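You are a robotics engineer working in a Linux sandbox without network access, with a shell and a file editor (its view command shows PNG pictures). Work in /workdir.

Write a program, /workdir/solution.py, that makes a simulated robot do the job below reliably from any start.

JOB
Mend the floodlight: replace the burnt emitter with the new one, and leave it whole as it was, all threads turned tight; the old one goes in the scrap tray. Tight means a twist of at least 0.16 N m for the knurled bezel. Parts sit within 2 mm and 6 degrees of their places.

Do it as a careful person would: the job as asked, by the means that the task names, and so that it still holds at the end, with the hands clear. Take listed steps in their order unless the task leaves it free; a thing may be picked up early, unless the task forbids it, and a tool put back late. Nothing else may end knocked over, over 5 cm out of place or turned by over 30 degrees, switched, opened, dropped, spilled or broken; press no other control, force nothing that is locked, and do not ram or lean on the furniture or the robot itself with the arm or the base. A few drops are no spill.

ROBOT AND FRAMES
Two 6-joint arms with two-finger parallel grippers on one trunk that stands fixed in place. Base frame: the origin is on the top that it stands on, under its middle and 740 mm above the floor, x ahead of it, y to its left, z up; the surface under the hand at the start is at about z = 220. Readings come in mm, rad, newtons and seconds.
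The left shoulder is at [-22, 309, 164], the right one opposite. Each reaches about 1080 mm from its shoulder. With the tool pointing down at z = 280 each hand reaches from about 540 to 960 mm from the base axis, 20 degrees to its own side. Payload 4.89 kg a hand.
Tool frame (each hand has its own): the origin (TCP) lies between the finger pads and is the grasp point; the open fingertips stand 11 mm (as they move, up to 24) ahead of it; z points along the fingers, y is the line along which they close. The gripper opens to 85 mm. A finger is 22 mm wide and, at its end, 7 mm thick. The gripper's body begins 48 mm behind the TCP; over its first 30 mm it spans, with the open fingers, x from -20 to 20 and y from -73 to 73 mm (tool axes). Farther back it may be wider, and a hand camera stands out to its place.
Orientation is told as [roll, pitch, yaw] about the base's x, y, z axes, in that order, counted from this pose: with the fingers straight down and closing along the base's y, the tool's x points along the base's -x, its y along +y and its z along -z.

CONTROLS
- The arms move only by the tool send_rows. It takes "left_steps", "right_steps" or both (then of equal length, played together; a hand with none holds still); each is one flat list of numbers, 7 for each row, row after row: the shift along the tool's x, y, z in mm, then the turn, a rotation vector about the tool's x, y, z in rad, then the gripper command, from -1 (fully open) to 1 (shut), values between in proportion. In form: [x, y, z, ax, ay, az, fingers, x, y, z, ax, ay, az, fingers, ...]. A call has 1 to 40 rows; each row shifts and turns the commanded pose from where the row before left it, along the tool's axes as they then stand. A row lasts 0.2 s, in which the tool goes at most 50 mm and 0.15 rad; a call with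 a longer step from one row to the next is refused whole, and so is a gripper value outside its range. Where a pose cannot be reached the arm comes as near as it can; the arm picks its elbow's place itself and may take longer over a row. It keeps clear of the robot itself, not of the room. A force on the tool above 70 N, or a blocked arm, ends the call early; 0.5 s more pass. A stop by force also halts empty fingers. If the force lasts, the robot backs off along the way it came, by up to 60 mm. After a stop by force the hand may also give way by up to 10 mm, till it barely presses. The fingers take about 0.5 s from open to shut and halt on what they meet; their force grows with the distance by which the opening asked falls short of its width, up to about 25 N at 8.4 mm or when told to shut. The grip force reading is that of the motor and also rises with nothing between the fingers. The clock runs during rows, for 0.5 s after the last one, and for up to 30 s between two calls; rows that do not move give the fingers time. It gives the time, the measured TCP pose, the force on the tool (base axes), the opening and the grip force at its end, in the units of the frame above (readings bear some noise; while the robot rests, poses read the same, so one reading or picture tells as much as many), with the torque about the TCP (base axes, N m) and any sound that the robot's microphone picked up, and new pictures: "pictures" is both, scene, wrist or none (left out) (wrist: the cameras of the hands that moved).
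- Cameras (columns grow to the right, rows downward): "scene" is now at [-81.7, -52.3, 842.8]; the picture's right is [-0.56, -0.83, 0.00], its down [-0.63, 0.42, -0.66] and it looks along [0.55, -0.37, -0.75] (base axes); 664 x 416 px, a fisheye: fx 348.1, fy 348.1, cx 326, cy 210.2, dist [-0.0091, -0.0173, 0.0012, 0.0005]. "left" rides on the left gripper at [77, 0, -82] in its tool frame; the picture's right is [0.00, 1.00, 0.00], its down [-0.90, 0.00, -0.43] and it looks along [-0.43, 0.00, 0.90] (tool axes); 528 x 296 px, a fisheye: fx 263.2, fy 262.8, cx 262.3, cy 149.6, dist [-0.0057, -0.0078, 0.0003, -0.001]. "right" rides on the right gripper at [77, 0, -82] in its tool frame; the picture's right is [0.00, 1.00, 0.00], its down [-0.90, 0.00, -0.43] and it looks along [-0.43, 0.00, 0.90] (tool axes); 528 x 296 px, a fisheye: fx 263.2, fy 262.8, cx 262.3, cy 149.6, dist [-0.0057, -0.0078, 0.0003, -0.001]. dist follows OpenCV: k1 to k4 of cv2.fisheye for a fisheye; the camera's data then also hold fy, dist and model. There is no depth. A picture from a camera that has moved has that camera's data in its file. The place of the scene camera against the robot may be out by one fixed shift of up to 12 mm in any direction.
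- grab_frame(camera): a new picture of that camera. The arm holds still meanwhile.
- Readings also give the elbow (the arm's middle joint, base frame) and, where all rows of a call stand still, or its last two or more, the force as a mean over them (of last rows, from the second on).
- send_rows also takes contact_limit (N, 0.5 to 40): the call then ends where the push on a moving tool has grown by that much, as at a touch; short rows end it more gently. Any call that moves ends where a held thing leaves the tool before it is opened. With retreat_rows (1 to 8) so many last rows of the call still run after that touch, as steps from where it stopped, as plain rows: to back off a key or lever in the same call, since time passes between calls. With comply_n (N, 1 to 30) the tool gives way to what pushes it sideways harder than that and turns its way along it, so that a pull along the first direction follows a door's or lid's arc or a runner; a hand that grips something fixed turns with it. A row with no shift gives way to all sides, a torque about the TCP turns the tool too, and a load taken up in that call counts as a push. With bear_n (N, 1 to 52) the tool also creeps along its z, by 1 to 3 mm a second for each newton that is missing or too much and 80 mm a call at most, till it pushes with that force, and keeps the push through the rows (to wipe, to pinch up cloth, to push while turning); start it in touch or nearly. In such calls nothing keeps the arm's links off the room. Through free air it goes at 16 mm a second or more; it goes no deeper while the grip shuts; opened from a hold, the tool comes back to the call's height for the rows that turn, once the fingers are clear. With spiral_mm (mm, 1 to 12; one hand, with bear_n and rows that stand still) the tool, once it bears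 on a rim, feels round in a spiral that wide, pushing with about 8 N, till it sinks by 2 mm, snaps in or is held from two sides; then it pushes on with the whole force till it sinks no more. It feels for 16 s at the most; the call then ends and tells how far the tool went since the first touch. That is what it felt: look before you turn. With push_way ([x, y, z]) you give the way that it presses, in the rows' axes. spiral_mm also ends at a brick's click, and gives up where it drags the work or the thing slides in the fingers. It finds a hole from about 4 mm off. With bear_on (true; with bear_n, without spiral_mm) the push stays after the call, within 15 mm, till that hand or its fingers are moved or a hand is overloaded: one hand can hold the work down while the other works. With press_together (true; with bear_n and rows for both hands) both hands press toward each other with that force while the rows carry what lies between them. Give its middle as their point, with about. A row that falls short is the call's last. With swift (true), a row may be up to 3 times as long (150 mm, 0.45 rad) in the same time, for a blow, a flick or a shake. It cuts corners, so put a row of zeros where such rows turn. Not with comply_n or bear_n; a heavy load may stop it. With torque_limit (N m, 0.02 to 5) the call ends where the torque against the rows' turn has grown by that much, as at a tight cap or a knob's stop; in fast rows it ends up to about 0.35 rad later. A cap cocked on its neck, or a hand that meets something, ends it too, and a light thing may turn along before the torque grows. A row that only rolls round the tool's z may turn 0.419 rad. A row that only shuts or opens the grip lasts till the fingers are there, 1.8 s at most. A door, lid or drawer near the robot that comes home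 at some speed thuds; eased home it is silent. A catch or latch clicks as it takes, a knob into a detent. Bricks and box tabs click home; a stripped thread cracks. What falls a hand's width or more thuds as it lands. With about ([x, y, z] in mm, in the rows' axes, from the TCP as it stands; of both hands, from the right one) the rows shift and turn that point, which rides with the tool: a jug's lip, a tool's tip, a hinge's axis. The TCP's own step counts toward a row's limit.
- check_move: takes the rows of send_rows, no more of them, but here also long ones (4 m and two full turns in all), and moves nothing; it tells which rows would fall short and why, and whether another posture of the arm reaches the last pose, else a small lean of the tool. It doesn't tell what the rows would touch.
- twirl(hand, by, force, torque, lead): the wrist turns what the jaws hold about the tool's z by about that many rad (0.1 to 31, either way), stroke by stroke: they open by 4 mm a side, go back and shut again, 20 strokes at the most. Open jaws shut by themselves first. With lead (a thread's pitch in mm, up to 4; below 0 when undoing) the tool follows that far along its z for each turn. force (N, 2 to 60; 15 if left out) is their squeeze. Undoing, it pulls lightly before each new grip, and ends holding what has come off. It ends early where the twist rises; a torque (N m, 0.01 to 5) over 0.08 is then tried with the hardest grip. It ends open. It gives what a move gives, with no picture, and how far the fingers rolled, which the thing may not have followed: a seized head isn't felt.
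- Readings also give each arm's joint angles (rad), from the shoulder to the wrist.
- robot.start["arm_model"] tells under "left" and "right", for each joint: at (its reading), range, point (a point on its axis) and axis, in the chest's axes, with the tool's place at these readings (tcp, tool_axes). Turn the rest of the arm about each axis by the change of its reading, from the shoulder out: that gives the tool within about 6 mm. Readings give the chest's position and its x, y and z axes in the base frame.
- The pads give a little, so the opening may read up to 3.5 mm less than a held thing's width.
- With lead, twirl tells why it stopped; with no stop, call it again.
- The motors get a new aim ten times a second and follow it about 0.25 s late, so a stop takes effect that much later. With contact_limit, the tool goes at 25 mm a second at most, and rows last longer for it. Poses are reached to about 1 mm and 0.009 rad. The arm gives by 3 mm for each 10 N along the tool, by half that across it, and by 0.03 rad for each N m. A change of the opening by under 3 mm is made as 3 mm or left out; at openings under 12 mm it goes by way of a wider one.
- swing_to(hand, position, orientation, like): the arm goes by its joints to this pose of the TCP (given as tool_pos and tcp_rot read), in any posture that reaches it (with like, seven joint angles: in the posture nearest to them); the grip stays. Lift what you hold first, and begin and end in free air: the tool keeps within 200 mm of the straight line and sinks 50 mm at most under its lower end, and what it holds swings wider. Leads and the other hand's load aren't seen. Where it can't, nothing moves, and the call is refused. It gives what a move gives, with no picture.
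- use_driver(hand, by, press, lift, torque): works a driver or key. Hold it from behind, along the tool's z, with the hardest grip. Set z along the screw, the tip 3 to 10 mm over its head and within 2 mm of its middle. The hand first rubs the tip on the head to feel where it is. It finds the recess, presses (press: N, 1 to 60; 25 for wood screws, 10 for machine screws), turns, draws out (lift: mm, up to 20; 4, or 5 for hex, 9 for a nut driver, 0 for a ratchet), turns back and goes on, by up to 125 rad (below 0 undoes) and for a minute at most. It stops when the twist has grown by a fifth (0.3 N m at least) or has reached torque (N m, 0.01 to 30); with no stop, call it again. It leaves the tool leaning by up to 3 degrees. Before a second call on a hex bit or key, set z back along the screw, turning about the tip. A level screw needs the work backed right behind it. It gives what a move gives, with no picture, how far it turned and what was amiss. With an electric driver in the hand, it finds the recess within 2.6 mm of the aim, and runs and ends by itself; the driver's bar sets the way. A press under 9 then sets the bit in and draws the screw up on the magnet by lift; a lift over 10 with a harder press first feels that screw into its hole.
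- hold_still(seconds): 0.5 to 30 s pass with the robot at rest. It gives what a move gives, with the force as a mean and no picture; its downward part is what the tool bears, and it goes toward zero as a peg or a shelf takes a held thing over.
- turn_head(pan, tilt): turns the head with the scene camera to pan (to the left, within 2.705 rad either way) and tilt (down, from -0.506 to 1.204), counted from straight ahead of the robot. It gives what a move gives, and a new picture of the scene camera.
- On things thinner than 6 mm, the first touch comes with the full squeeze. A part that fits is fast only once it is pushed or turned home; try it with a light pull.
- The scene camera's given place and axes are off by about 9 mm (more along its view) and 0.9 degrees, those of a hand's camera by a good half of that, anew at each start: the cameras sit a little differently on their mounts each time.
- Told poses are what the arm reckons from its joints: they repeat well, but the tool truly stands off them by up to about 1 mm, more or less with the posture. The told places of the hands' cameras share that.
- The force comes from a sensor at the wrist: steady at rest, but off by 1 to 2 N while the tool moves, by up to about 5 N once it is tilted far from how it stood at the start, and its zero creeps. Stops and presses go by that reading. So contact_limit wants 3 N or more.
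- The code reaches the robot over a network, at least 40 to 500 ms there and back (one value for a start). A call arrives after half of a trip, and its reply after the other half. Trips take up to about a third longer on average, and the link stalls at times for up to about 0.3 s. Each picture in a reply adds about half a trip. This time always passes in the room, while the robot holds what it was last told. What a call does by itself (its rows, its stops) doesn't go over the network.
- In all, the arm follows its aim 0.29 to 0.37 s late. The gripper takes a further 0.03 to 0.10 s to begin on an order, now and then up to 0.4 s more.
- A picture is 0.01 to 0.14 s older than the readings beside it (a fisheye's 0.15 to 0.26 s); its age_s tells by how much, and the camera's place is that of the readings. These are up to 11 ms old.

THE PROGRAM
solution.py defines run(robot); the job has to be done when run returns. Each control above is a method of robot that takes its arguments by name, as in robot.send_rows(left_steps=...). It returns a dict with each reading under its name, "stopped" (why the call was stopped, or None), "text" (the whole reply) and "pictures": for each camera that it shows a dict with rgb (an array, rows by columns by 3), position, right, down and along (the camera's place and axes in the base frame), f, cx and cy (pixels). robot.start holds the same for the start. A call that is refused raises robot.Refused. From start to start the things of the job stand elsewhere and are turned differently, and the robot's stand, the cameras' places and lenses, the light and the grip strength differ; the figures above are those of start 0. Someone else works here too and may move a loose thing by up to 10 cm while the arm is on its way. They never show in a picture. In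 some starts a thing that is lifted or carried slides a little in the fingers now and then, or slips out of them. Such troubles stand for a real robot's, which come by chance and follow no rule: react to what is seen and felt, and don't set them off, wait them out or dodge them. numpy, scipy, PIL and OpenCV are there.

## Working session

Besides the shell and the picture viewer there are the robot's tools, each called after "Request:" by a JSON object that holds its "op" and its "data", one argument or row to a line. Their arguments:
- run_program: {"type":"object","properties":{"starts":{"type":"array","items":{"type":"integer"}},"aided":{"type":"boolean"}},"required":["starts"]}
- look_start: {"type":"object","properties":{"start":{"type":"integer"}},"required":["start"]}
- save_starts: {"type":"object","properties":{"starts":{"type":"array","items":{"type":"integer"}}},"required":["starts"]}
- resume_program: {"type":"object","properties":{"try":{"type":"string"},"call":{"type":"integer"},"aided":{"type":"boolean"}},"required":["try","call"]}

Start 0 reads:
clock: 0.0
left_tool_pos: [472.2, -48.2, 298.2]
left_tcp_rot: [0.0, 0.0, 0.0]
left_force: [0.0, 0.0, 0.0]
left_wrist_torque: [0.0, 0.0, 0.0]
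left_width: 85.1
left_grip_force: 0.1
left_joint angles: [0.632, 0.283, 0.0, 1.37, 1.653, 1.571, 0.632]
left_elbow: [151.1, 343.9, 572.0]
right_tool_pos: [301.4, -774.6, 265.1]
right_tcp_rot: [0.002, 0.0, 0.0]
right_force: [0.0, 0.0, 0.0]
right_wrist_torque: [0.0, 0.0, 0.0]
right_width: 85.1
right_grip_force: 0.0
right_joint angles: [-1.29, -0.182, 0.0, 1.944, 1.761, 1.571, -1.29]
right_elbow: [45.0, -344.1, 582.1]
chest position: [0.1, 0.2, 164.0]
chest axes: [[1.0, -0.0002, 0.0], [0.0002, 1.0, 0.0], [0.0, 0.0, 1.0]]
head pan, tilt: [-0.59, 0.855]
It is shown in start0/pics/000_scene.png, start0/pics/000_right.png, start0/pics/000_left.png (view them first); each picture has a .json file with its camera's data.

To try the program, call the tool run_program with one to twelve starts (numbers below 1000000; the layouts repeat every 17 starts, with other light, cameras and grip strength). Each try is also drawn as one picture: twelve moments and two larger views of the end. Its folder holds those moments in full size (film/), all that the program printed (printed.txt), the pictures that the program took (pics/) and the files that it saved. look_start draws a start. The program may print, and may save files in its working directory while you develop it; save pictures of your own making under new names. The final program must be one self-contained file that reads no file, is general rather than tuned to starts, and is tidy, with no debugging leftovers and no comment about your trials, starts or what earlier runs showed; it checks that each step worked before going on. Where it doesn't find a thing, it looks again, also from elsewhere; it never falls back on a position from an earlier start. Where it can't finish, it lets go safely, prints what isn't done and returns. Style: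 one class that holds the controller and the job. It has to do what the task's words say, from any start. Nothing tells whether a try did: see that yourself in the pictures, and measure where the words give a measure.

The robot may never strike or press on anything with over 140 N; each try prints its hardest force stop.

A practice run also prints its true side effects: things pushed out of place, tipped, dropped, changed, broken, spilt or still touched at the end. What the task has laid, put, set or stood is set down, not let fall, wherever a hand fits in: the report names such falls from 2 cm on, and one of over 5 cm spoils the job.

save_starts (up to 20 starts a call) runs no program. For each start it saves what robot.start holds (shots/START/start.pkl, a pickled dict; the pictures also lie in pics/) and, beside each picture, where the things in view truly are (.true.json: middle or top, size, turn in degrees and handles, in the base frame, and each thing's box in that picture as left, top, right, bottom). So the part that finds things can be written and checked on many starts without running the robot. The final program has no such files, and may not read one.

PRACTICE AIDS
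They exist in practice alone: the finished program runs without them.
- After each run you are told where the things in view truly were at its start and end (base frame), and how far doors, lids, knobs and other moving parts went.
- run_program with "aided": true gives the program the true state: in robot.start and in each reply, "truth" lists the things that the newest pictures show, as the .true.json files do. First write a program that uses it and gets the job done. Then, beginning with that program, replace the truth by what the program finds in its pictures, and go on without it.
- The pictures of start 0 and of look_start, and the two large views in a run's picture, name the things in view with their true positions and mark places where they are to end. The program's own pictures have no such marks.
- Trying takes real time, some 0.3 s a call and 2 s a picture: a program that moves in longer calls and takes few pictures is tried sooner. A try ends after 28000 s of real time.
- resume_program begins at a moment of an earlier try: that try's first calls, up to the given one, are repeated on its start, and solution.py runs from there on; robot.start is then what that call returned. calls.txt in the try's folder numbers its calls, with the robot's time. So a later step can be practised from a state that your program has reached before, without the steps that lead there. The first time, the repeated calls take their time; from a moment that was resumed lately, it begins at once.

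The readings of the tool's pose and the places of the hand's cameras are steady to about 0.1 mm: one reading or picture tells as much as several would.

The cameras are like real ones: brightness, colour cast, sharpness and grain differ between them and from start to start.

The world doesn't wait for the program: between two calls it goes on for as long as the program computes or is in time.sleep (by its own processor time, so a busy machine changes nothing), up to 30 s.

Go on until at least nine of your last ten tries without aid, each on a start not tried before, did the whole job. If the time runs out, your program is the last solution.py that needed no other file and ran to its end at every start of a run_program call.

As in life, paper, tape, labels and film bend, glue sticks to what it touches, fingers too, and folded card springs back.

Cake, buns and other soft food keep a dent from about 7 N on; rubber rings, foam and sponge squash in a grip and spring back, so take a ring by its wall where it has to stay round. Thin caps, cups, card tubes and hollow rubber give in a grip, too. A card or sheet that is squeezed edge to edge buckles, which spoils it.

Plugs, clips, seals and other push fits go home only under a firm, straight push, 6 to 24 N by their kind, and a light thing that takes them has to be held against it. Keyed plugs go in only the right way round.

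```bash
cd /workdir; ls -laR . | head -50; cat start0/pics/*.json; nproc; free -g; python3 -c "import cv2, numpy, scipy; print(cv2.__version__, numpy.__version__, scipy.__version__)"
```

```text
.:
total 16
drwxr-xr-x  4 agent agent 4096 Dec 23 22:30 .
drwxr-xr-x 22 root  root  4096 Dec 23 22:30 ..
drwxr-xr-x  2 agent agent 4096 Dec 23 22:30 pics
drwxr-xr-x  3 agent agent 4096 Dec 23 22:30 start0

./pics:
total 8
drwxr-xr-x 2 agent agent 4096 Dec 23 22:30 .
drwxr-xr-x 4 agent agent 4096 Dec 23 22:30 ..

./start0:
total 12
drwxr-xr-x 3 agent agent 4096 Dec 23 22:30 .
drwxr-xr-x 4 agent agent 4096 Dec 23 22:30 ..
drwxr-xr-x 2 agent agent 4096 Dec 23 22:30 pics

./start0/pics:
total 876
drwxr-xr-x 2 agent agent   4096 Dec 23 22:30 .
drwxr-xr-x 3 agent agent   4096 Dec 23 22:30 ..
-rw-r--r-- 1 agent agent    269 Jan  1  1970 000_left.json
-rw-r--r-- 1 agent agent 208795 Jan  1  1970 000_left.png
-rw-r--r-- 1 agent agent    270 Jan  1  1970 000_right.json
-rw-r--r-- 1 agent agent 217613 Jan  1  1970 000_right.png
-rw-r--r-- 1 agent agent    272 Jan  1  1970 000_scene.json
-rw-r--r-- 1 agent agent 444689 Jan  1  1970 000_scene.png
{"position": [395.9, -49.1, 380.1], "right": [0.0015, 1.0, 0.0001], "down": [0.9027, -0.0014, 0.4303], "along": [0.4303, -0.0006, -0.9027], "f": 263.2, "cx": 262.3, "cy": 149.6, "fy": 262.8, "dist": [-0.0057, -0.0078, 0.0003, -0.001], "model": "fisheye", "age_s": 0.18}{"position": [224.4, -774.6, 347.0], "right": [0.0012, 1.0, 0.0017], "down": [0.9029, -0.0017, 0.4299], "along": [0.4299, 0.0011, -0.9029], "f": 263.2, "cx": 262.3, "cy": 149.6, "fy": 262.8, "dist": [-0.0057, -0.0078, 0.0003, -0.001], "model": "fisheye", "age_s": 0.243}{"position": [-81.7, -52.3, 842.8], "right": [-0.5562, -0.831, 0.0], "down": [-0.6268, 0.4196, -0.6566], "along": [0.5456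, -0.3652, -0.7543], "f": 348.1, "cx": 326.0, "cy": 210.2, "fy": 348.1, "dist": [-0.0091, -0.0173, 0.0012, 0.0005], "model": "fisheye", "age_s": 0.184}2
               total        used        free      shared  buff/cache   available
Mem:               3           0           3           0           0           3
Swap:              0           0           0
4.12.0 2.3.5 1.16.1
```

View /workdir/start0/pics/000_scene.png

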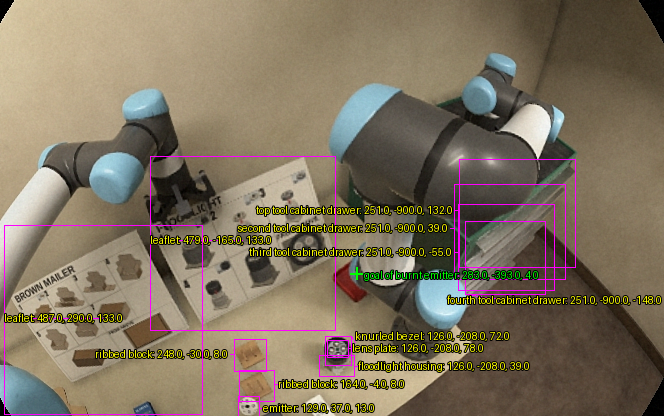

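View /workdir/start0/pics/000_right.png

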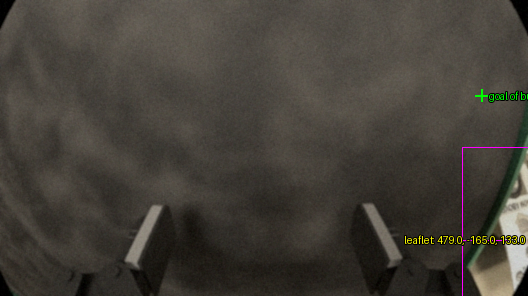

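View /workdir/start0/pics/000_left.png

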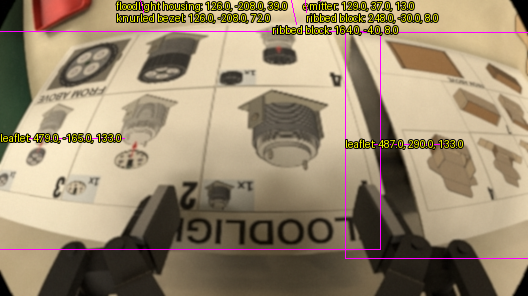

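Request:
{"op": "save_starts", "data": {
  "starts": [0,1,2,3,4,5,6,7,8,9,10,11,12,13,14,15,16]
}}

```text
shots/0: start.pkl, pics/000_scene.true.json, pics/000_right.true.json, pics/000_left.true.json
shots/1: start.pkl, pics/000_scene.true.json, pics/000_right.true.json, pics/000_left.true.json
shots/2: start.pkl, pics/000_scene.true.json, pics/000_right.true.json, pics/000_left.true.json
shots/3: start.pkl, pics/000_scene.true.json, pics/000_right.true.json, pics/000_left.true.json
shots/4: start.pkl, pics/000_scene.true.json, pics/000_right.true.json, pics/000_left.true.json
shots/5: start.pkl, pics/000_scene.true.json, pics/000_right.true.json, pics/000_left.true.json
shots/6: start.pkl, pics/000_scene.true.json, pics/000_right.true.json, pics/000_left.true.json
shots/7: start.pkl, pics/000_scene.true.json, pics/000_right.true.json, pics/000_left.true.json
shots/8: start.pkl, pics/000_scene.true.json, pics/000_right.true.json, pics/000_left.true.json
shots/9: start.pkl, pics/000_scene.true.json, pics/000_right.true.json, pics/000_left.true.json
shots/10: start.pkl, pics/000_scene.true.json, pics/000_right.true.json, pics/000_left.true.json
shots/11: start.pkl, pics/000_scene.true.json, pics/000_right.true.json, pics/000_left.true.json
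shots/12: start.pkl, pics/000_scene.true.json, pics/000_right.true.json, pics/000_left.true.json
shots/13: start.pkl, pics/000_scene.true.json, pics/000_right.true.json, pics/000_left.true.json
shots/14: start.pkl, pics/000_scene.true.json, pics/000_right.true.json, pics/000_left.true.json
shots/15: start.pkl, pics/000_scene.true.json, pics/000_right.true.json, pics/000_left.true.json
shots/16: start.pkl, pics/000_scene.true.json, pics/000_right.true.json, pics/000_left.true.json
```

Request:
{"op": "look_start", "data": {
  "start": 1
}}

```text
clock: 0.0
left_tool_pos: [473.7, -31.0, 291.9]
left_tcp_rot: [0.0, 0.0, 0.0]
left_force: [0.0, 0.0, 0.0]
left_wrist_torque: [0.0, 0.0, 0.0]
left_width: 85.1
left_grip_force: 0.0
left_joint angles: [0.607, 0.257, 0.0, 1.421, 1.677, 1.571, 0.607]
left_elbow: [144.1, 353.0, 574.9]
right_tool_pos: [436.9, -571.1, 313.1]
right_tcp_rot: [-0.002, -0.002, 0.002]
right_force: [0.0, 0.0, 0.0]
right_wrist_torque: [0.0, 0.0, 0.0]
right_width: 85.1
right_grip_force: 0.1
right_joint angles: [-0.717, -0.258, 0.0, 1.88, 1.625, 1.573, -0.717]
right_elbow: [-16.9, -343.1, 575.1]
chest position: [0.0, -0.0, 164.0]
chest axes: [[1.0, -0.0002, 0.0], [0.0002, 1.0, 0.0], [0.0, 0.0, 1.0]]
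head pan, tilt: [-0.258, 1.201]
pictures: runs/002_start1/pics/000_scene.png, runs/002_start1/pics/000_right.png, runs/002_start1/pics/000_left.png
```

```bash
cd /workdir; cat shots/0/pics/000_scene.true.json; echo; ls shots/0/pics; python3 -c "
import pickle
d=pickle.load(open('shots/0/start.pkl','rb'))
for k,v in d.items():
    if k!='pictures': print(k,':',v)
for k,v in d['pictures'].items():
    print(k,{a:(b if a!='rgb' else b.shape) for a,b in v.items()})
"
```

```text
{"time_s": 0.0, "things": [{"name": "floodlight housing", "centre": [126.0, -208.0, 39.0], "size": [66.0, 58.0, 78.0], "yaw": -70.0, "tilt": 0, "foot_top_z": [0.0, 78.0], "box": [319, 355, 354, 376]}, {"name": "emitter", "centre": [129.0, 37.0, 13.0], "size": [46.0, 46.0, 15.0], "yaw": 113.0, "tilt": 14, "foot_top_z": [-1.0, 26.0], "box": [238, 396, 259, 416]}, {"name": "lens plate", "centre": [126.0, -208.0, 78.0], "size": [48.0, 48.0, 11.0], "yaw": -70.0, "tilt": 0, "foot_top_z": [72.0, 83.0], "box": [327, 340, 348, 357]}, {"name": "knurled bezel", "centre": [126.0, -208.0, 72.0], "size": [60.0, 60.0, 32.0], "yaw": -70.0, "tilt": 0, "foot_top_z": [56.0, 88.0], "box": [325, 336, 351, 365]}, {"name": "flood scrap", "top": [283.0, -393.0, 4.0], "size": [124.0, 94.0], "yaw": -82.0}, {"name": "top tool cabinet drawer", "centre": [251.0, -900.0, 132.0], "handles": [[88.0, -900.0, 172.0]], "moves": "slides", "axis": [-1.0, 0.0, 0.0], "now": 0.0, "shut_open": [0.0, 375.0], "box": [459, 159, 575, 267]}, {"name": "leaflet", "centre": [479.0, -165.0, 133.0], "size": [420.0, 193.0, 265.0], "yaw": -90.0, "tilt": 0, "foot_top_z": [0.0, 265.0], "box": [150, 156, 335, 330]}, {"name": "second tool cabinet drawer", "centre": [251.0, -900.0, 39.0], "handles": [[88.0, -900.0, 79.0]], "moves": "slides", "axis": [-1.0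, 0.0, 0.0], "now": 0.0, "shut_open": [0.0, 375.0], "box": [454, 184, 565, 279]}, {"name": "third tool cabinet drawer", "centre": [251.0, -900.0, -55.0], "handles": [[88.0, -900.0, -15.0]], "moves": "slides", "axis": [-1.0, 0.0, 0.0], "now": 0.0, "shut_open": [0.0, 375.0], "box": [458, 204, 554, 290]}, {"name": "ribbed block", "centre": [248.0, -30.0, 8.0], "size": [60.0, 60.0, 16.0], "yaw": -90.0, "tilt": 0, "foot_top_z": [0.0, 16.0], "box": [234, 339, 266, 371]}, {"name": "leaflet", "centre": [487.0, 290.0, 133.0], "size": [420.0, 193.0, 265.0], "yaw": -90.0, "tilt": 0, "foot_top_z": [0.0, 265.0], "box": [4, 225, 202, 414]}, {"name": "ribbed block", "centre": [164.0, -4.0, 8.0], "size": [60.0, 60.0, 16.0], "yaw": -90.0, "tilt": 0, "foot_top_z": [0.0, 16.0], "box": [239, 370, 274, 401]}, {"name": "fourth tool cabinet drawer", "centre": [251.0, -900.0, -148.0], "handles": [[88.0, -900.0, -108.0]], "moves": "slides", "axis": [-1.0, 0.0, 0.0], "now": 0.0, "shut_open": [0.0, 375.0], "box": [465, 221, 545, 294]}]}
000_left.json
000_left.png
000_left.true.json
000_right.json
000_right.png
000_right.true.json
000_scene.json
000_scene.png
000_scene.true.json
stopped : None
text : clock: 0.0
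left_tool_pos: [472.2, -48.2, 298.2]
left_tcp_rot: [0.0, 0.0, 0.0]
left_force: [0.0, 0.0, 0.0]
left_wrist_torque: [0.0, 0.0, 0.0]
left_width: 85.1
left_grip_force: 0.1
left_joint angles: [0.632, 0.283, 0.0, 1.37, 1.653, 1.571, 0.632]
left_elbow: [151.1, 343.9, 572.0]
right_tool_pos: [301.4, -774.6, 265.1]
right_tcp_rot: [0.002, 0.0, 0.0]
right_force: [0.0, 0.0, 0.0]
right_wrist_torque: [0.0, 0.0, 0.0]
right_width: 85.1
right_grip_force: 0.0
right_joint angles: [-1.29, -0.182, 0.0, 1.944, 1.761, 1.571, -1.29]
right_elbow: [45.0, -344.1, 582.1]
chest position: [0.1, 0.2, 164.0]
chest axes: [[1.0, -0.0002, 0.0], [0.0002, 1.0, 0.0], [0.0, 0.0, 1.0]]
head pan, tilt: [-0.59, 0.855]
clock : 0.0
left_tool_pos : [472.2, -48.2, 298.2]
left_tcp_rot : [0.0, 0.0, 0.0]
left_force : [0.0, 0.0, 0.0]
left_wrist_torque : [0.0, 0.0, 0.0]
left_width : 85.1
left_grip_force : 0.1
left_joint angles : [0.632, 0.283, 0.0, 1.37, 1.653, 1.571, 0.632]
left_elbow : [151.1, 343.9, 572.0]
right_tool_pos : [301.4, -774.6, 265.1]
right_tcp_rot : [0.002, 0.0, 0.0]
right_force : [0.0, 0.0, 0.0]
right_wrist_torque : [0.0, 0.0, 0.0]
right_width : 85.1
right_grip_force : 0.0
right_joint angles : [-1.29, -0.182, 0.0, 1.944, 1.761, 1.571, -1.29]
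right_elbow : [45.0, -344.1, 582.1]
chest position : [0.1, 0.2, 164.0]
chest axes : [[1.0, -0.0002, 0.0], [0.0002, 1.0, 0.0], [0.0, 0.0, 1.0]]
head pan, tilt : [-0.59, 0.855]
arm_model : {'left': {'at': [0.63216, 0.28239, 0.0, 1.37008, 1.65248, 1.57097, 0.63146], 'range': [[-2.96706, 2.96706], [-1.65806, 1.95477], [0.0, 0.0], [0.03491, 2.86234], [-1.15192, 4.76475], [-2.96706, 2.96706], [-3.05433, 3.05433]], 'point': [[60.0, 420.0, 0.0], [-21.5, 308.7, 0.0], [-21.5, 308.7, 0.0], [151.4, 344.4, 408.2], [466.6, 113.5, 376.3], [391.5, 11.1, 376.3], [472.2, -48.0, 276.3]], 'axis': [[0.0, 0.0, -1.0], [0.5909, 0.8067, 0.0], [0.0, 0.0, 0.0], [0.5909, 0.8067, 0.0], [-0.5909, -0.8067, 0.0], [0.8068, -0.5909, 0.0001], [-0.0001, 0.0, 1.0]], 'slides': [False, False, False, False, False, False, False], 'tcp': [472.2, -48.0, 134.2], 'tool_axes': [[-1.0, 0.0006, -0.0001], [0.0006, 1.0, 0.0], [0.0001, 0.0, -1.0]]}, 'right': {'at': [-1.2905, -0.18134, 0.0, 1.94412, 1.76086, 1.57027, -1.29015], 'range': [[-2.96706, 2.96706], [-1.65806, 1.95477], [0.0, 0.0], [0.03491, 2.86234], [-1.15192, 4.76475], [-2.96706, 2.96706], [-3.05433, 3.05433]], 'point': [[60.0, -420.0, 0.0], [192.6, -381.8, 0.0], [192.6, -381.8, 0.0], [45.5, -344.4, 418.1], [152.0, -714.2, 343.3], [274.0, -679.0, 343.3], [301.7, -774.9, 243.2]], 'axis': [[0.0, 0.0, 1.0], [0.961, 0.2767, 0.0], [0.0, 0.0, 0.0], [0.961, 0.2767, 0.0], [-0.961, -0.2767, 0.0], [-0.2767, 0.961, 0.0018], [0.0, 0.0019, -1.0]], 'slides': [False, False, False, False, False, False, False], 'tcp': [301.7, -774.7, 101.1], 'tool_axes': [[-1.0, 0.0002, 0.0], [0.0002, 1.0, 0.0019], [0.0, 0.0019, -1.0]]}}
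scene {'position': array([-81.7, -52.3, 842.8]), 'right': array([-0.5562, -0.831 ,  0.    ]), 'down': array([-0.6268,  0.4196, -0.6566]), 'along': array([ 0.5456, -0.3652, -0.7543]), 'f': 348.1, 'cx': 326.0, 'cy': 210.2, 'fy': 348.1, 'dist': array([-0.0091, -0.0173,  0.0012,  0.0005]), 'model': 'fisheye', 'age_s': 0.184, 'rgb': (416, 664, 3)}
right {'position': array([ 224.4, -774.6,  347. ]), 'right': array([0.0012, 1.    , 0.0017]), 'down': array([ 0.9029, -0.0017,  0.4299]), 'along': array([ 0.4299,  0.0011, -0.9029]), 'f': 263.2, 'cx': 262.3, 'cy': 149.6, 'fy': 262.8, 'dist': array([-0.0057, -0.0078,  0.0003, -0.001 ]), 'model': 'fisheye', 'age_s': 0.243, 'rgb': (296, 528, 3)}
left {'position': array([395.9, -49.1, 380.1]), 'right': array([1.5e-03, 1.0e+00, 1.0e-04]), 'down': array([ 0.9027, -0.0014,  0.4303]), 'along': array([ 4.303e-01, -6.000e-04, -9.027e-01]), 'f': 263.2, 'cx': 262.3, 'cy': 149.6, 'fy': 262.8, 'dist': array([-0.0057, -0.0078,  0.0003, -0.001 ]), 'model': 'fisheye', 'age_s': 0.18, 'rgb': (296, 528, 3)}
```

View /workdir/runs/002_start1/pics/000_scene.png

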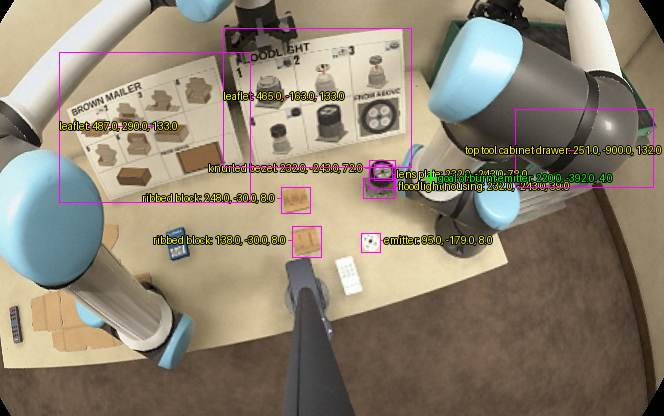

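```bash
cd /workdir; mkdir -p v; cat > summ.py <<'E'
import json,pickle,numpy as np,cv2
for s in range(17):
    d=pickle.load(open(f'shots/{s}/start.pkl','rb'))
    print('---',s,'L',d['left_tool_pos'],'R',d['right_tool_pos'],'head',d['head pan, tilt'],'cam',d['pictures']['scene']['position'], d['pictures']['scene']['f'],d['pictures']['left']['f'], 'sh',d['arm_model']['left']['point'][0],d['arm_model']['right']['point'][0],d['chest position'])
    seen={}
    for c in ['scene','left','right']:
        for t in json.load(open(f'shots/{s}/pics/000_{c}.true.json'))['things']:
            if 'drawer' in t['name'] and 'top' not in t['name']: continue
            p=t.get('centre',t.get('top'))
            seen[(t['name'],tuple(p))]=t
    for (n,p),t in sorted(seen.items()):
        print('   ',n,p,t.get('size'),t.get('yaw'),t.get('tilt'),t.get('foot_top_z'))
ims=[pickle.load(open(f'shots/{s}/start.pkl','rb'))['pictures']['scene']['rgb'] for s in range(17)]
for k in range(3):
    sub=ims[k*6:k*6+6]
    while len(sub)<6: sub.append(sub[0]*0)
    m=np.vstack([np.hstack(sub[i:i+2]) for i in (0,2,4)])
    cv2.imwrite(f'v/m{k}.png',m[...,::-1])
E
python3 summ.py
```

```text
--- 0 L [472.2, -48.2, 298.2] R [301.4, -774.6, 265.1] head [-0.59, 0.855] cam [-81.7 -52.3 842.8] 348.1 263.2 sh [60.0, 420.0, 0.0] [60.0, -420.0, 0.0] [0.1, 0.2, 164.0]
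    emitter (129.0, 37.0, 13.0) [46.0, 46.0, 15.0] 113.0 14 [-1.0, 26.0]
    flood scrap (283.0, -393.0, 4.0) [124.0, 94.0] -82.0 None None
    floodlight housing (126.0, -208.0, 39.0) [66.0, 58.0, 78.0] -70.0 0 [0.0, 78.0]
    knurled bezel (126.0, -208.0, 72.0) [60.0, 60.0, 32.0] -70.0 0 [56.0, 88.0]
    leaflet (479.0, -165.0, 133.0) [420.0, 193.0, 265.0] -90.0 0 [0.0, 265.0]
    leaflet (487.0, 290.0, 133.0) [420.0, 193.0, 265.0] -90.0 0 [0.0, 265.0]
    lens plate (126.0, -208.0, 78.0) [48.0, 48.0, 11.0] -70.0 0 [72.0, 83.0]
    ribbed block (164.0, -4.0, 8.0) [60.0, 60.0, 16.0] -90.0 0 [0.0, 16.0]
    ribbed block (248.0, -30.0, 8.0) [60.0, 60.0, 16.0] -90.0 0 [0.0, 16.0]
    top tool cabinet drawer (251.0, -900.0, 132.0) None None None None
--- 1 L [473.7, -31.0, 291.9] R [436.9, -571.1, 313.1] head [-0.258, 1.201] cam [-97.3 -16.6 815.1] 348.1 263.2 sh [60.0, 420.0, 0.0] [60.0, -420.0, 0.0] [0.0, -0.0, 164.0]
    burnt emitter (232.0, -243.0, 77.0) [46.0, 46.0, 15.0] -96.0 0 [69.0, 84.0]
    emitter (95.0, -179.0, 8.0) [46.0, 46.0, 15.0] -178.0 0 [0.0, 15.0]
    flood scrap (220.0, -392.0, 4.0) [124.0, 94.0] -83.0 None None
    floodlight housing (232.0, -243.0, 39.0) [66.0, 58.0, 78.0] -96.0 0 [0.0, 78.0]
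    knurled bezel (232.0, -243.0, 72.0) [60.0, 60.0, 32.0] -96.0 0 [56.0, 88.0]
    leaflet (465.0, -163.0, 133.0) [420.0, 193.0, 265.0] -90.0 0 [0.0, 265.0]
    leaflet (487.0, 290.0, 133.0) [420.0, 193.0, 265.0] -90.0 0 [0.0, 265.0]
    lens plate (232.0, -243.0, 78.0) [48.0, 48.0, 11.0] -96.0 0 [72.0, 83.0]
    ribbed block (138.0, -30.0, 8.0) [60.0, 60.0, 16.0] -90.0 0 [0.0, 16.0]
    ribbed block (248.0, -30.0, 8.0) [60.0, 60.0, 16.0] -90.0 0 [0.0, 16.0]
    scrap tray (220.0, -392.0, 14.0) [130.0, 100.0, 28.0] -83.0 0 [0.0, 28.0]
    top tool cabinet drawer (251.0, -900.0, 132.0) None None None None
--- 2 L [387.5, -25.2, 344.7] R [444.2, -615.0, 372.3] head [-1.379, 1.201] cam [-147.6  -63.7  815.1] 348.1 263.2 sh [60.0, 420.0, 0.0] [60.0, -420.0, 0.0] [-0.0, -0.0, 164.1]
    burnt emitter (158.0, -124.0, 77.0) [46.0, 46.0, 15.0] -47.0 0 [69.0, 84.0]
    emitter (141.0, -277.0, 8.0) [46.0, 46.0, 15.0] -3.0 0 [0.0, 15.0]
    flood scrap (257.0, -415.0, 4.0) [124.0, 94.0] -99.0 None None
    floodlight housing (158.0, -124.0, 39.0) [66.0, 58.0, 78.0] -47.0 0 [0.0, 78.0]
    knurled bezel (158.0, -124.0, 72.0) [60.0, 60.0, 32.0] -47.0 0 [56.0, 88.0]
    leaflet (476.0, -194.0, 133.0) [420.0, 193.0, 265.0] -90.0 0 [0.0, 265.0]
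    leaflet (487.0, 290.0, 133.0) [420.0, 193.0, 265.0] -90.0 0 [0.0, 265.0]
    lens plate (158.0, -124.0, 78.0) [48.0, 48.0, 11.0] -47.0 0 [72.0, 83.0]
    ribbed block (138.0, -30.0, 8.0) [60.0, 60.0, 16.0] -90.0 0 [0.0, 16.0]
    ribbed block (248.0, -30.0, 8.0) [60.0, 60.0, 16.0] -90.0 0 [0.0, 16.0]
    top tool cabinet drawer (251.0, -900.0, 132.0) None None None None
--- 3 L [387.6, -25.6, 353.8] R [412.3, -475.7, 362.3] head [-0.792, 1.185] cam [-113.4  -47.2  816. ] 348.1 263.2 sh [60.0, 420.0, 0.0] [60.0, -420.0, 0.0] [0.1, 0.1, 164.1]
    burnt emitter (177.0, -162.0, 77.0) [46.0, 46.0, 15.0] -89.0 0 [69.0, 84.0]
    emitter (185.0, -282.0, 8.0) [46.0, 46.0, 15.0] -73.0 0 [0.0, 15.0]
    flood scrap (246.0, -416.0, 4.0) [124.0, 94.0] -87.0 None None
    floodlight housing (177.0, -162.0, 39.0) [66.0, 58.0, 78.0] -89.0 0 [0.0, 78.0]
    knurled bezel (177.0, -162.0, 72.0) [60.0, 60.0, 32.0] -89.0 0 [56.0, 88.0]
    leaflet (461.0, -281.0, 133.0) [420.0, 193.0, 265.0] -91.0 0 [0.0, 265.0]
    leaflet (487.0, 290.0, 133.0) [420.0, 193.0, 265.0] -90.0 0 [0.0, 265.0]
    lens plate (177.0, -162.0, 78.0) [48.0, 48.0, 11.0] -89.0 0 [72.0, 83.0]
    ribbed block (138.0, -30.0, 8.0) [60.0, 60.0, 16.0] -90.0 0 [0.0, 16.0]
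    ribbed block (248.0, -30.0, 8.0) [60.0, 60.0, 16.0] -90.0 0 [0.0, 16.0]
    scrap tray (246.0, -416.0, 14.0) [130.0, 100.0, 28.0] -87.0 0 [0.0, 28.0]
--- 4 L [383.3, -62.3, 319.8] R [449.9, -471.2, 264.3] head [-0.232, 1.028] cam [-81.5 -18.5 827.6] 348.1 263.2 sh [60.0, 420.0, 0.0] [60.0, -420.0, 0.0] [0.1, -0.1, 164.0]
    burnt emitter (147.0, -195.0, 77.0) [46.0, 46.0, 15.0] -135.0 0 [69.0, 84.0]
    emitter (202.0, -16.0, 12.0) [46.0, 46.0, 15.0] 119.0 11 [-1.0, 24.0]
    flood scrap (284.0, -414.0, 4.0) [124.0, 94.0] -90.0 None None
    floodlight housing (147.0, -195.0, 39.0) [66.0, 58.0, 78.0] -135.0 0 [0.0, 78.0]
    knurled bezel (147.0, -195.0, 72.0) [60.0, 60.0, 32.0] -135.0 0 [56.0, 88.0]
    leaflet (469.0, -186.0, 133.0) [420.0, 193.0, 265.0] -89.0 0 [0.0, 265.0]
    leaflet (487.0, 290.0, 133.0) [420.0, 193.0, 265.0] -90.0 0 [0.0, 265.0]
    lens plate (147.0, -195.0, 78.0) [48.0, 48.0, 11.0] -135.0 0 [72.0, 83.0]
    ribbed block (138.0, -30.0, 8.0) [60.0, 60.0, 16.0] -90.0 0 [0.0, 16.0]
    ribbed block (245.0, 25.0, 8.0) [60.0, 60.0, 16.0] -75.0 0 [0.0, 16.0]
    scrap tray (284.0, -414.0, 14.0) [130.0, 100.0, 28.0] -90.0 0 [0.0, 28.0]
--- 5 L [386.6, -37.3, 326.7] R [407.4, -519.9, 342.1] head [-0.082, 1.058] cam [-82.2  -6.4 825.3] 348.1 263.2 sh [60.0, 420.0, 0.0] [60.0, -420.0, 0.0] [0.1, 0.2, 163.9]
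    burnt emitter (129.0, -122.0, 77.0) [46.0, 46.0, 15.0] -77.0 0 [69.0, 84.0]
    emitter (221.0, -53.0, 16.0) [46.0, 46.0, 15.0] 27.0 24 [-3.0, 35.0]
    flood scrap (283.0, -250.0, 4.0) [124.0, 94.0] -86.0 None None
    floodlight housing (129.0, -122.0, 39.0) [66.0, 58.0, 78.0] -77.0 0 [0.0, 78.0]
    knurled bezel (129.0, -122.0, 72.0) [60.0, 60.0, 32.0] -77.0 0 [56.0, 88.0]
    leaflet (473.0, -241.0, 133.0) [420.0, 193.0, 265.0] -90.0 0 [0.0, 265.0]
    leaflet (487.0, 290.0, 133.0) [420.0, 193.0, 265.0] -90.0 0 [0.0, 265.0]
    lens plate (129.0, -122.0, 78.0) [48.0, 48.0, 11.0] -77.0 0 [72.0, 83.0]
    ribbed block (138.0, -30.0, 8.0) [60.0, 60.0, 16.0] -90.0 0 [0.0, 16.0]
    ribbed block (234.0, -17.0, 8.0) [60.0, 60.0, 16.0] -76.0 0 [0.0, 16.0]
    scrap tray (283.0, -250.0, 14.0) [130.0, 100.0, 28.0] -86.0 0 [0.0, 28.0]
--- 6 L [468.0, -80.5, 330.7] R [252.7, -294.9, 301.0] head [-0.771, 1.201] cam [-113.4  -45.2  815.1] 348.1 263.2 sh [60.0, 420.0, 0.0] [60.0, -420.0, 0.0] [-0.1, -0.1, 164.0]
    burnt emitter (168.0, -324.0, 77.0) [46.0, 46.0, 15.0] -80.0 0 [69.0, 84.0]
    emitter (115.0, -169.0, 8.0) [46.0, 46.0, 15.0] -126.0 0 [0.0, 15.0]
    flood scrap (286.0, -308.0, 4.0) [124.0, 94.0] -89.0 None None
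    floodlight housing (168.0, -324.0, 39.0) [66.0, 58.0, 78.0] -80.0 0 [0.0, 78.0]
    knurled bezel (168.0, -324.0, 72.0) [60.0, 60.0, 32.0] -80.0 0 [56.0, 88.0]
    leaflet (477.0, -180.0, 133.0) [420.0, 193.0, 265.0] -88.0 0 [0.0, 265.0]
    leaflet (487.0, 290.0, 133.0) [420.0, 193.0, 265.0] -90.0 0 [0.0, 265.0]
    lens plate (168.0, -324.0, 78.0) [48.0, 48.0, 11.0] -80.0 0 [72.0, 83.0]
    ribbed block (138.0, -30.0, 8.0) [60.0, 60.0, 16.0] -90.0 0 [0.0, 16.0]
    ribbed block (248.0, -30.0, 8.0) [60.0, 60.0, 16.0] -90.0 0 [0.0, 16.0]
    scrap tray (286.0, -308.0, 14.0) [130.0, 100.0, 28.0] -89.0 0 [0.0, 28.0]
    white keypad (28.0, -105.0, 8.0) [42.0, 88.0, 16.0] -89.0 0 [0.0, 16.0]
--- 7 L [446.6, 339.2, 346.1] R [544.1, -136.7, 338.5] head [0.412, 1.171] cam [-97.9  27.1 817. ] 348.1 263.2 sh [60.0, 420.0, 0.0] [60.0, -420.0, 0.0] [0.0, 0.0, 164.1]
    blue balun carton (208.0, 290.0, 8.0) [50.0, 76.0, 16.0] -86.0 0 [0.0, 16.0]
    brown mailer right lid wing (280.0, 508.0, 2.0) None None None None
    emitter (144.0, -114.0, 12.0) [46.0, 46.0, 15.0] -169.0 12 [-1.0, 26.0]
    flood scrap (172.0, -241.0, 4.0) [124.0, 94.0] 157.0 None None
    floodlight housing (67.0, 105.0, 39.0) [66.0, 58.0, 78.0] -113.0 0 [0.0, 78.0]
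    knurled bezel (67.0, 105.0, 72.0) [60.0, 60.0, 32.0] -113.0 0 [56.0, 88.0]
    leaflet (451.0, -149.0, 133.0) [420.0, 193.0, 265.0] -92.0 0 [0.0, 265.0]
    leaflet (487.0, 290.0, 133.0) [420.0, 193.0, 265.0] -90.0 0 [0.0, 265.0]
    lens plate (67.0, 105.0, 78.0) [48.0, 48.0, 11.0] -113.0 0 [72.0, 83.0]
--- 8 L [388.0, -28.0, 367.8] R [490.3, -580.4, 343.8] head [-0.3, 1.201] cam [-98.  -19.1 815.1] 348.1 263.2 sh [60.0, 420.0, 0.0] [60.0, -420.0, 0.0] [0.3, -0.1, 163.9]
    burnt emitter (160.0, -125.0, 77.0) [46.0, 46.0, 15.0] -43.0 0 [69.0, 84.0]
    emitter (83.0, -286.0, 8.0) [46.0, 46.0, 15.0] -108.0 0 [0.0, 15.0]
    flood scrap (236.0, -298.0, 4.0) [124.0, 94.0] -114.0 None None
    floodlight housing (160.0, -125.0, 39.0) [66.0, 58.0, 78.0] -43.0 0 [0.0, 78.0]
    knurled bezel (160.0, -125.0, 72.0) [60.0, 60.0, 32.0] -43.0 0 [56.0, 88.0]
    leaflet (460.0, -276.0, 133.0) [420.0, 193.0, 265.0] -90.0 0 [0.0, 265.0]
    leaflet (487.0, 290.0, 133.0) [420.0, 193.0, 265.0] -90.0 0 [0.0, 265.0]
    lens plate (160.0, -125.0, 78.0) [48.0, 48.0, 11.0] -43.0 0 [72.0, 83.0]
    ribbed block (138.0, -30.0, 8.0) [60.0, 60.0, 16.0] -90.0 0 [0.0, 16.0]
    ribbed block (248.0, -30.0, 8.0) [60.0, 60.0, 16.0] -90.0 0 [0.0, 16.0]
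--- 9 L [470.8, -61.5, 273.2] R [314.9, -787.6, 293.4] head [-0.888, 0.892] cam [-102.3  -71.   839.4] 348.1 263.2 sh [60.0, 420.0, 0.0] [60.0, -420.0, 0.0] [0.2, -0.2, 164.1]
    burnt emitter (183.0, -237.0, 77.0) [46.0, 46.0, 15.0] -126.0 0 [69.0, 84.0]
    emitter (179.0, 52.0, 8.0) [46.0, 46.0, 15.0] 89.0 0 [0.0, 15.0]
    flood scrap (251.0, -425.0, 4.0) [124.0, 94.0] -101.0 None None
    floodlight housing (183.0, -237.0, 39.0) [66.0, 58.0, 78.0] -126.0 0 [0.0, 78.0]
    knurled bezel (183.0, -237.0, 72.0) [60.0, 60.0, 32.0] -126.0 0 [56.0, 88.0]
    leaflet (482.0, -228.0, 133.0) [420.0, 193.0, 265.0] -90.0 0 [0.0, 265.0]
    leaflet (487.0, 290.0, 133.0) [420.0, 193.0, 265.0] -90.0 0 [0.0, 265.0]
    lens plate (183.0, -237.0, 78.0) [48.0, 48.0, 11.0] -126.0 0 [72.0, 83.0]
    ribbed block (145.0, 1.0, 8.0) [60.0, 60.0, 16.0] -96.0 0 [0.0, 16.0]
    ribbed block (248.0, -30.0, 8.0) [60.0, 60.0, 16.0] -90.0 0 [0.0, 16.0]
    top tool cabinet drawer (251.0, -900.0, 132.0) None None None None
--- 10 L [384.0, -59.2, 335.2] R [449.7, -670.8, 322.2] head [-0.45, 1.201] cam [-101.5  -28.2  815.1] 348.1 263.2 sh [60.0, 420.0, 0.0] [60.0, -420.0, 0.0] [0.1, -0.1, 164.0]
    burnt emitter (224.0, -222.0, 77.0) [46.0, 46.0, 15.0] -148.0 0 [69.0, 84.0]
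    emitter (195.0, -117.0, 8.0) [46.0, 46.0, 15.0] 40.0 0 [0.0, 15.0]
    flood scrap (231.0, -397.0, 4.0) [124.0, 94.0] -83.0 None None
    floodlight housing (224.0, -222.0, 39.0) [66.0, 58.0, 78.0] -148.0 0 [0.0, 78.0]
    knurled bezel (224.0, -222.0, 72.0) [60.0, 60.0, 32.0] -148.0 0 [56.0, 88.0]
    leaflet (463.0, -211.0, 133.0) [420.0, 193.0, 265.0] -89.0 0 [0.0, 265.0]
    leaflet (487.0, 290.0, 133.0) [420.0, 193.0, 265.0] -90.0 0 [0.0, 265.0]
    lens plate (224.0, -222.0, 78.0) [48.0, 48.0, 11.0] -148.0 0 [72.0, 83.0]
    ribbed block (138.0, -30.0, 8.0) [60.0, 60.0, 16.0] -90.0 0 [0.0, 16.0]
    ribbed block (248.0, -30.0, 8.0) [60.0, 60.0, 16.0] -90.0 0 [0.0, 16.0]
    top tool cabinet drawer (251.0, -900.0, 132.0) None None None None
--- 11 L [474.4, -12.6, 315.7] R [463.2, -530.2, 290.2] head [-0.068, 0.913] cam [-70.3  -6.1 837.4] 348.1 263.2 sh [60.0, 420.0, 0.0] [60.0, -420.0, 0.0] [0.0, 0.0, 164.0]
    burnt emitter (186.0, -135.0, 77.0) [46.0, 46.0, 15.0] -92.0 0 [69.0, 84.0]
    emitter (156.0, -301.0, 8.0) [46.0, 46.0, 15.0] 16.0 0 [0.0, 15.0]
    flood scrap (280.0, -317.0, 4.0) [124.0, 94.0] -74.0 None None
    floodlight housing (186.0, -135.0, 39.0) [66.0, 58.0, 78.0] -92.0 0 [0.0, 78.0]
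    knurled bezel (186.0, -135.0, 72.0) [60.0, 60.0, 32.0] -92.0 0 [56.0, 88.0]
    leaflet (471.0, -198.0, 133.0) [420.0, 193.0, 265.0] -87.0 0 [0.0, 265.0]
    leaflet (487.0, 290.0, 133.0) [420.0, 193.0, 265.0] -90.0 0 [0.0, 265.0]
    lens plate (186.0, -135.0, 78.0) [48.0, 48.0, 11.0] -92.0 0 [72.0, 83.0]
    ribbed block (248.0, -30.0, 8.0) [60.0, 60.0, 16.0] -90.0 0 [0.0, 16.0]
    scrap tray (280.0, -317.0, 14.0) [130.0, 100.0, 28.0] -74.0 0 [0.0, 28.0]
--- 12 L [384.7, -51.8, 297.6] R [445.3, -558.7, 306.4] head [0.058, 1.201] cam [-95.2   3.8 815.1] 348.1 263.2 sh [60.0, 420.0, 0.0] [60.0, -420.0, 0.0] [0.1, 0.0, 164.1]
    burnt emitter (167.0, -182.0, 77.0) [46.0, 46.0, 15.0] -168.0 0 [69.0, 84.0]
    emitter (145.0, -69.0, 13.0) [46.0, 46.0, 15.0] -57.0 14 [-2.0, 28.0]
    flood scrap (251.0, -368.0, 4.0) [124.0, 94.0] -90.0 None None
    floodlight housing (167.0, -182.0, 39.0) [66.0, 58.0, 78.0] -168.0 0 [0.0, 78.0]
    knurled bezel (167.0, -182.0, 72.0) [60.0, 60.0, 32.0] -168.0 0 [56.0, 88.0]
    leaflet (475.0, -175.0, 133.0) [420.0, 193.0, 265.0] -88.0 0 [0.0, 265.0]
    leaflet (487.0, 290.0, 133.0) [420.0, 193.0, 265.0] -90.0 0 [0.0, 265.0]
    lens plate (167.0, -182.0, 78.0) [48.0, 48.0, 11.0] -168.0 0 [72.0, 83.0]
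    ribbed block (131.0, -23.0, 8.0) [60.0, 60.0, 16.0] -101.0 0 [0.0, 16.0]
    ribbed block (248.0, -30.0, 8.0) [60.0, 60.0, 16.0] -90.0 0 [0.0, 16.0]
    scrap tray (251.0, -368.0, 14.0) [130.0, 100.0, 28.0] -90.0 0 [0.0, 28.0]
    top tool cabinet drawer (251.0, -900.0, 132.0) None None None None
--- 13 L [387.2, -27.1, 293.7] R [498.9, -169.7, 272.0] head [-0.497, 1.201] cam [-103.   -31.   815.1] 348.1 263.2 sh [60.0, 420.0, 0.0] [60.0, -420.0, 0.0] [-0.0, 0.0, 163.9]
    burnt emitter (134.0, -245.0, 77.0) [46.0, 46.0, 15.0] -43.0 0 [69.0, 84.0]
    emitter (213.0, -90.0, 8.0) [46.0, 46.0, 15.0] 154.0 0 [0.0, 15.0]
    flood scrap (274.0, -371.0, 4.0) [124.0, 94.0] -91.0 None None
    floodlight housing (134.0, -245.0, 39.0) [66.0, 58.0, 78.0] -43.0 0 [0.0, 78.0]
    knurled bezel (134.0, -245.0, 72.0) [60.0, 60.0, 32.0] -43.0 0 [56.0, 88.0]
    leaflet (471.0, -259.0, 133.0) [420.0, 193.0, 265.0] -89.0 0 [0.0, 265.0]
    leaflet (487.0, 290.0, 133.0) [420.0, 193.0, 265.0] -90.0 0 [0.0, 265.0]
    lens plate (134.0, -245.0, 78.0) [48.0, 48.0, 11.0] -43.0 0 [72.0, 83.0]
    ribbed block (169.0, -122.0, 8.0) [60.0, 60.0, 16.0] -53.0 0 [0.0, 16.0]
    ribbed block (257.0, -55.0, 8.0) [60.0, 60.0, 16.0] -53.0 0 [0.0, 16.0]
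    scrap tray (274.0, -371.0, 14.0) [130.0, 100.0, 28.0] -91.0 0 [0.0, 28.0]
--- 14 L [472.7, -43.2, 307.2] R [484.6, -611.1, 351.0] head [-0.379, 1.049] cam [-86.7 -29.2 826. ] 348.1 263.2 sh [60.0, 420.0, 0.0] [60.0, -420.0, 0.0] [-0.3, 0.2, 163.9]
    burnt emitter (199.0, -193.0, 77.0) [46.0, 46.0, 15.0] -71.0 0 [69.0, 84.0]
    emitter (168.0, -101.0, 8.0) [46.0, 46.0, 15.0] -15.0 0 [0.0, 15.0]
    flood scrap (268.0, -406.0, 4.0) [124.0, 94.0] -61.0 None None
    floodlight housing (199.0, -193.0, 39.0) [66.0, 58.0, 78.0] -71.0 0 [0.0, 78.0]
    knurled bezel (199.0, -193.0, 72.0) [60.0, 60.0, 32.0] -71.0 0 [56.0, 88.0]
    leaflet (467.0, -206.0, 133.0) [420.0, 193.0, 265.0] -91.0 0 [0.0, 265.0]
    leaflet (487.0, 290.0, 133.0) [420.0, 193.0, 265.0] -90.0 0 [0.0, 265.0]
    lens plate (199.0, -193.0, 78.0) [48.0, 48.0, 11.0] -71.0 0 [72.0, 83.0]
    ribbed block (248.0, -30.0, 8.0) [60.0, 60.0, 16.0] -90.0 0 [0.0, 16.0]
    top tool cabinet drawer (251.0, -900.0, 132.0) None None None None
--- 15 L [384.8, -50.5, 338.1] R [403.0, -504.3, 357.2] head [-0.588, 1.201] cam [-106.   -35.9  815. ] 348.1 263.2 sh [60.0, 420.0, 0.0] [60.0, -420.0, 0.0] [-0.0, -0.2, 164.1]
    burnt emitter (160.0, -122.0, 77.0) [46.0, 46.0, 15.0] -24.0 0 [69.0, 84.0]
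    emitter (142.0, 34.0, 12.0) [46.0, 46.0, 15.0] -179.0 13 [-2.0, 26.0]
    flood scrap (225.0, -304.0, 4.0) [124.0, 94.0] -65.0 None None
    floodlight housing (160.0, -122.0, 39.0) [66.0, 58.0, 78.0] -24.0 0 [0.0, 78.0]
    knurled bezel (160.0, -122.0, 72.0) [60.0, 60.0, 32.0] -24.0 0 [56.0, 88.0]
    leaflet (477.0, -233.0, 133.0) [420.0, 193.0, 265.0] -90.0 0 [0.0, 265.0]
    leaflet (487.0, 290.0, 133.0) [420.0, 193.0, 265.0] -90.0 0 [0.0, 265.0]
    lens plate (160.0, -122.0, 78.0) [48.0, 48.0, 11.0] -24.0 0 [72.0, 83.0]
    ribbed block (138.0, -21.0, 8.0) [60.0, 60.0, 16.0] -57.0 0 [0.0, 16.0]
    ribbed block (248.0, -30.0, 8.0) [60.0, 60.0, 16.0] -90.0 0 [0.0, 16.0]
    scrap tray (225.0, -304.0, 14.0) [130.0, 100.0, 28.0] -65.0 0 [0.0, 28.0]
--- 16 L [384.7, -52.5, 327.9] R [405.5, -451.6, 309.2] head [-0.305, 1.185] cam [-96.8 -19.9 816. ] 348.1 263.2 sh [60.0, 420.0, 0.0] [60.0, -420.0, 0.0] [-0.1, 0.1, 164.0]
    burnt emitter (179.0, -170.0, 77.0) [46.0, 46.0, 15.0] -145.0 0 [69.0, 84.0]
    emitter (115.0, -54.0, 13.0) [46.0, 46.0, 15.0] -86.0 14 [-1.0, 27.0]
    flood scrap (230.0, -401.0, 4.0) [124.0, 94.0] -87.0 None None
    floodlight housing (179.0, -170.0, 39.0) [66.0, 58.0, 78.0] -145.0 0 [0.0, 78.0]
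    knurled bezel (179.0, -170.0, 72.0) [60.0, 60.0, 32.0] -145.0 0 [56.0, 88.0]
    leaflet (477.0, -195.0, 133.0) [420.0, 193.0, 265.0] -91.0 0 [0.0, 265.0]
    leaflet (487.0, 290.0, 133.0) [420.0, 193.0, 265.0] -90.0 0 [0.0, 265.0]
    lens plate (179.0, -170.0, 78.0) [48.0, 48.0, 11.0] -145.0 0 [72.0, 83.0]
    ribbed block (121.0, -10.0, 8.0) [60.0, 60.0, 16.0] -75.0 0 [0.0, 16.0]
    ribbed block (248.0, -30.0, 8.0) [60.0, 60.0, 16.0] -90.0 0 [0.0, 16.0]
    scrap tray (230.0, -401.0, 14.0) [130.0, 100.0, 28.0] -87.0 0 [0.0, 28.0]
```

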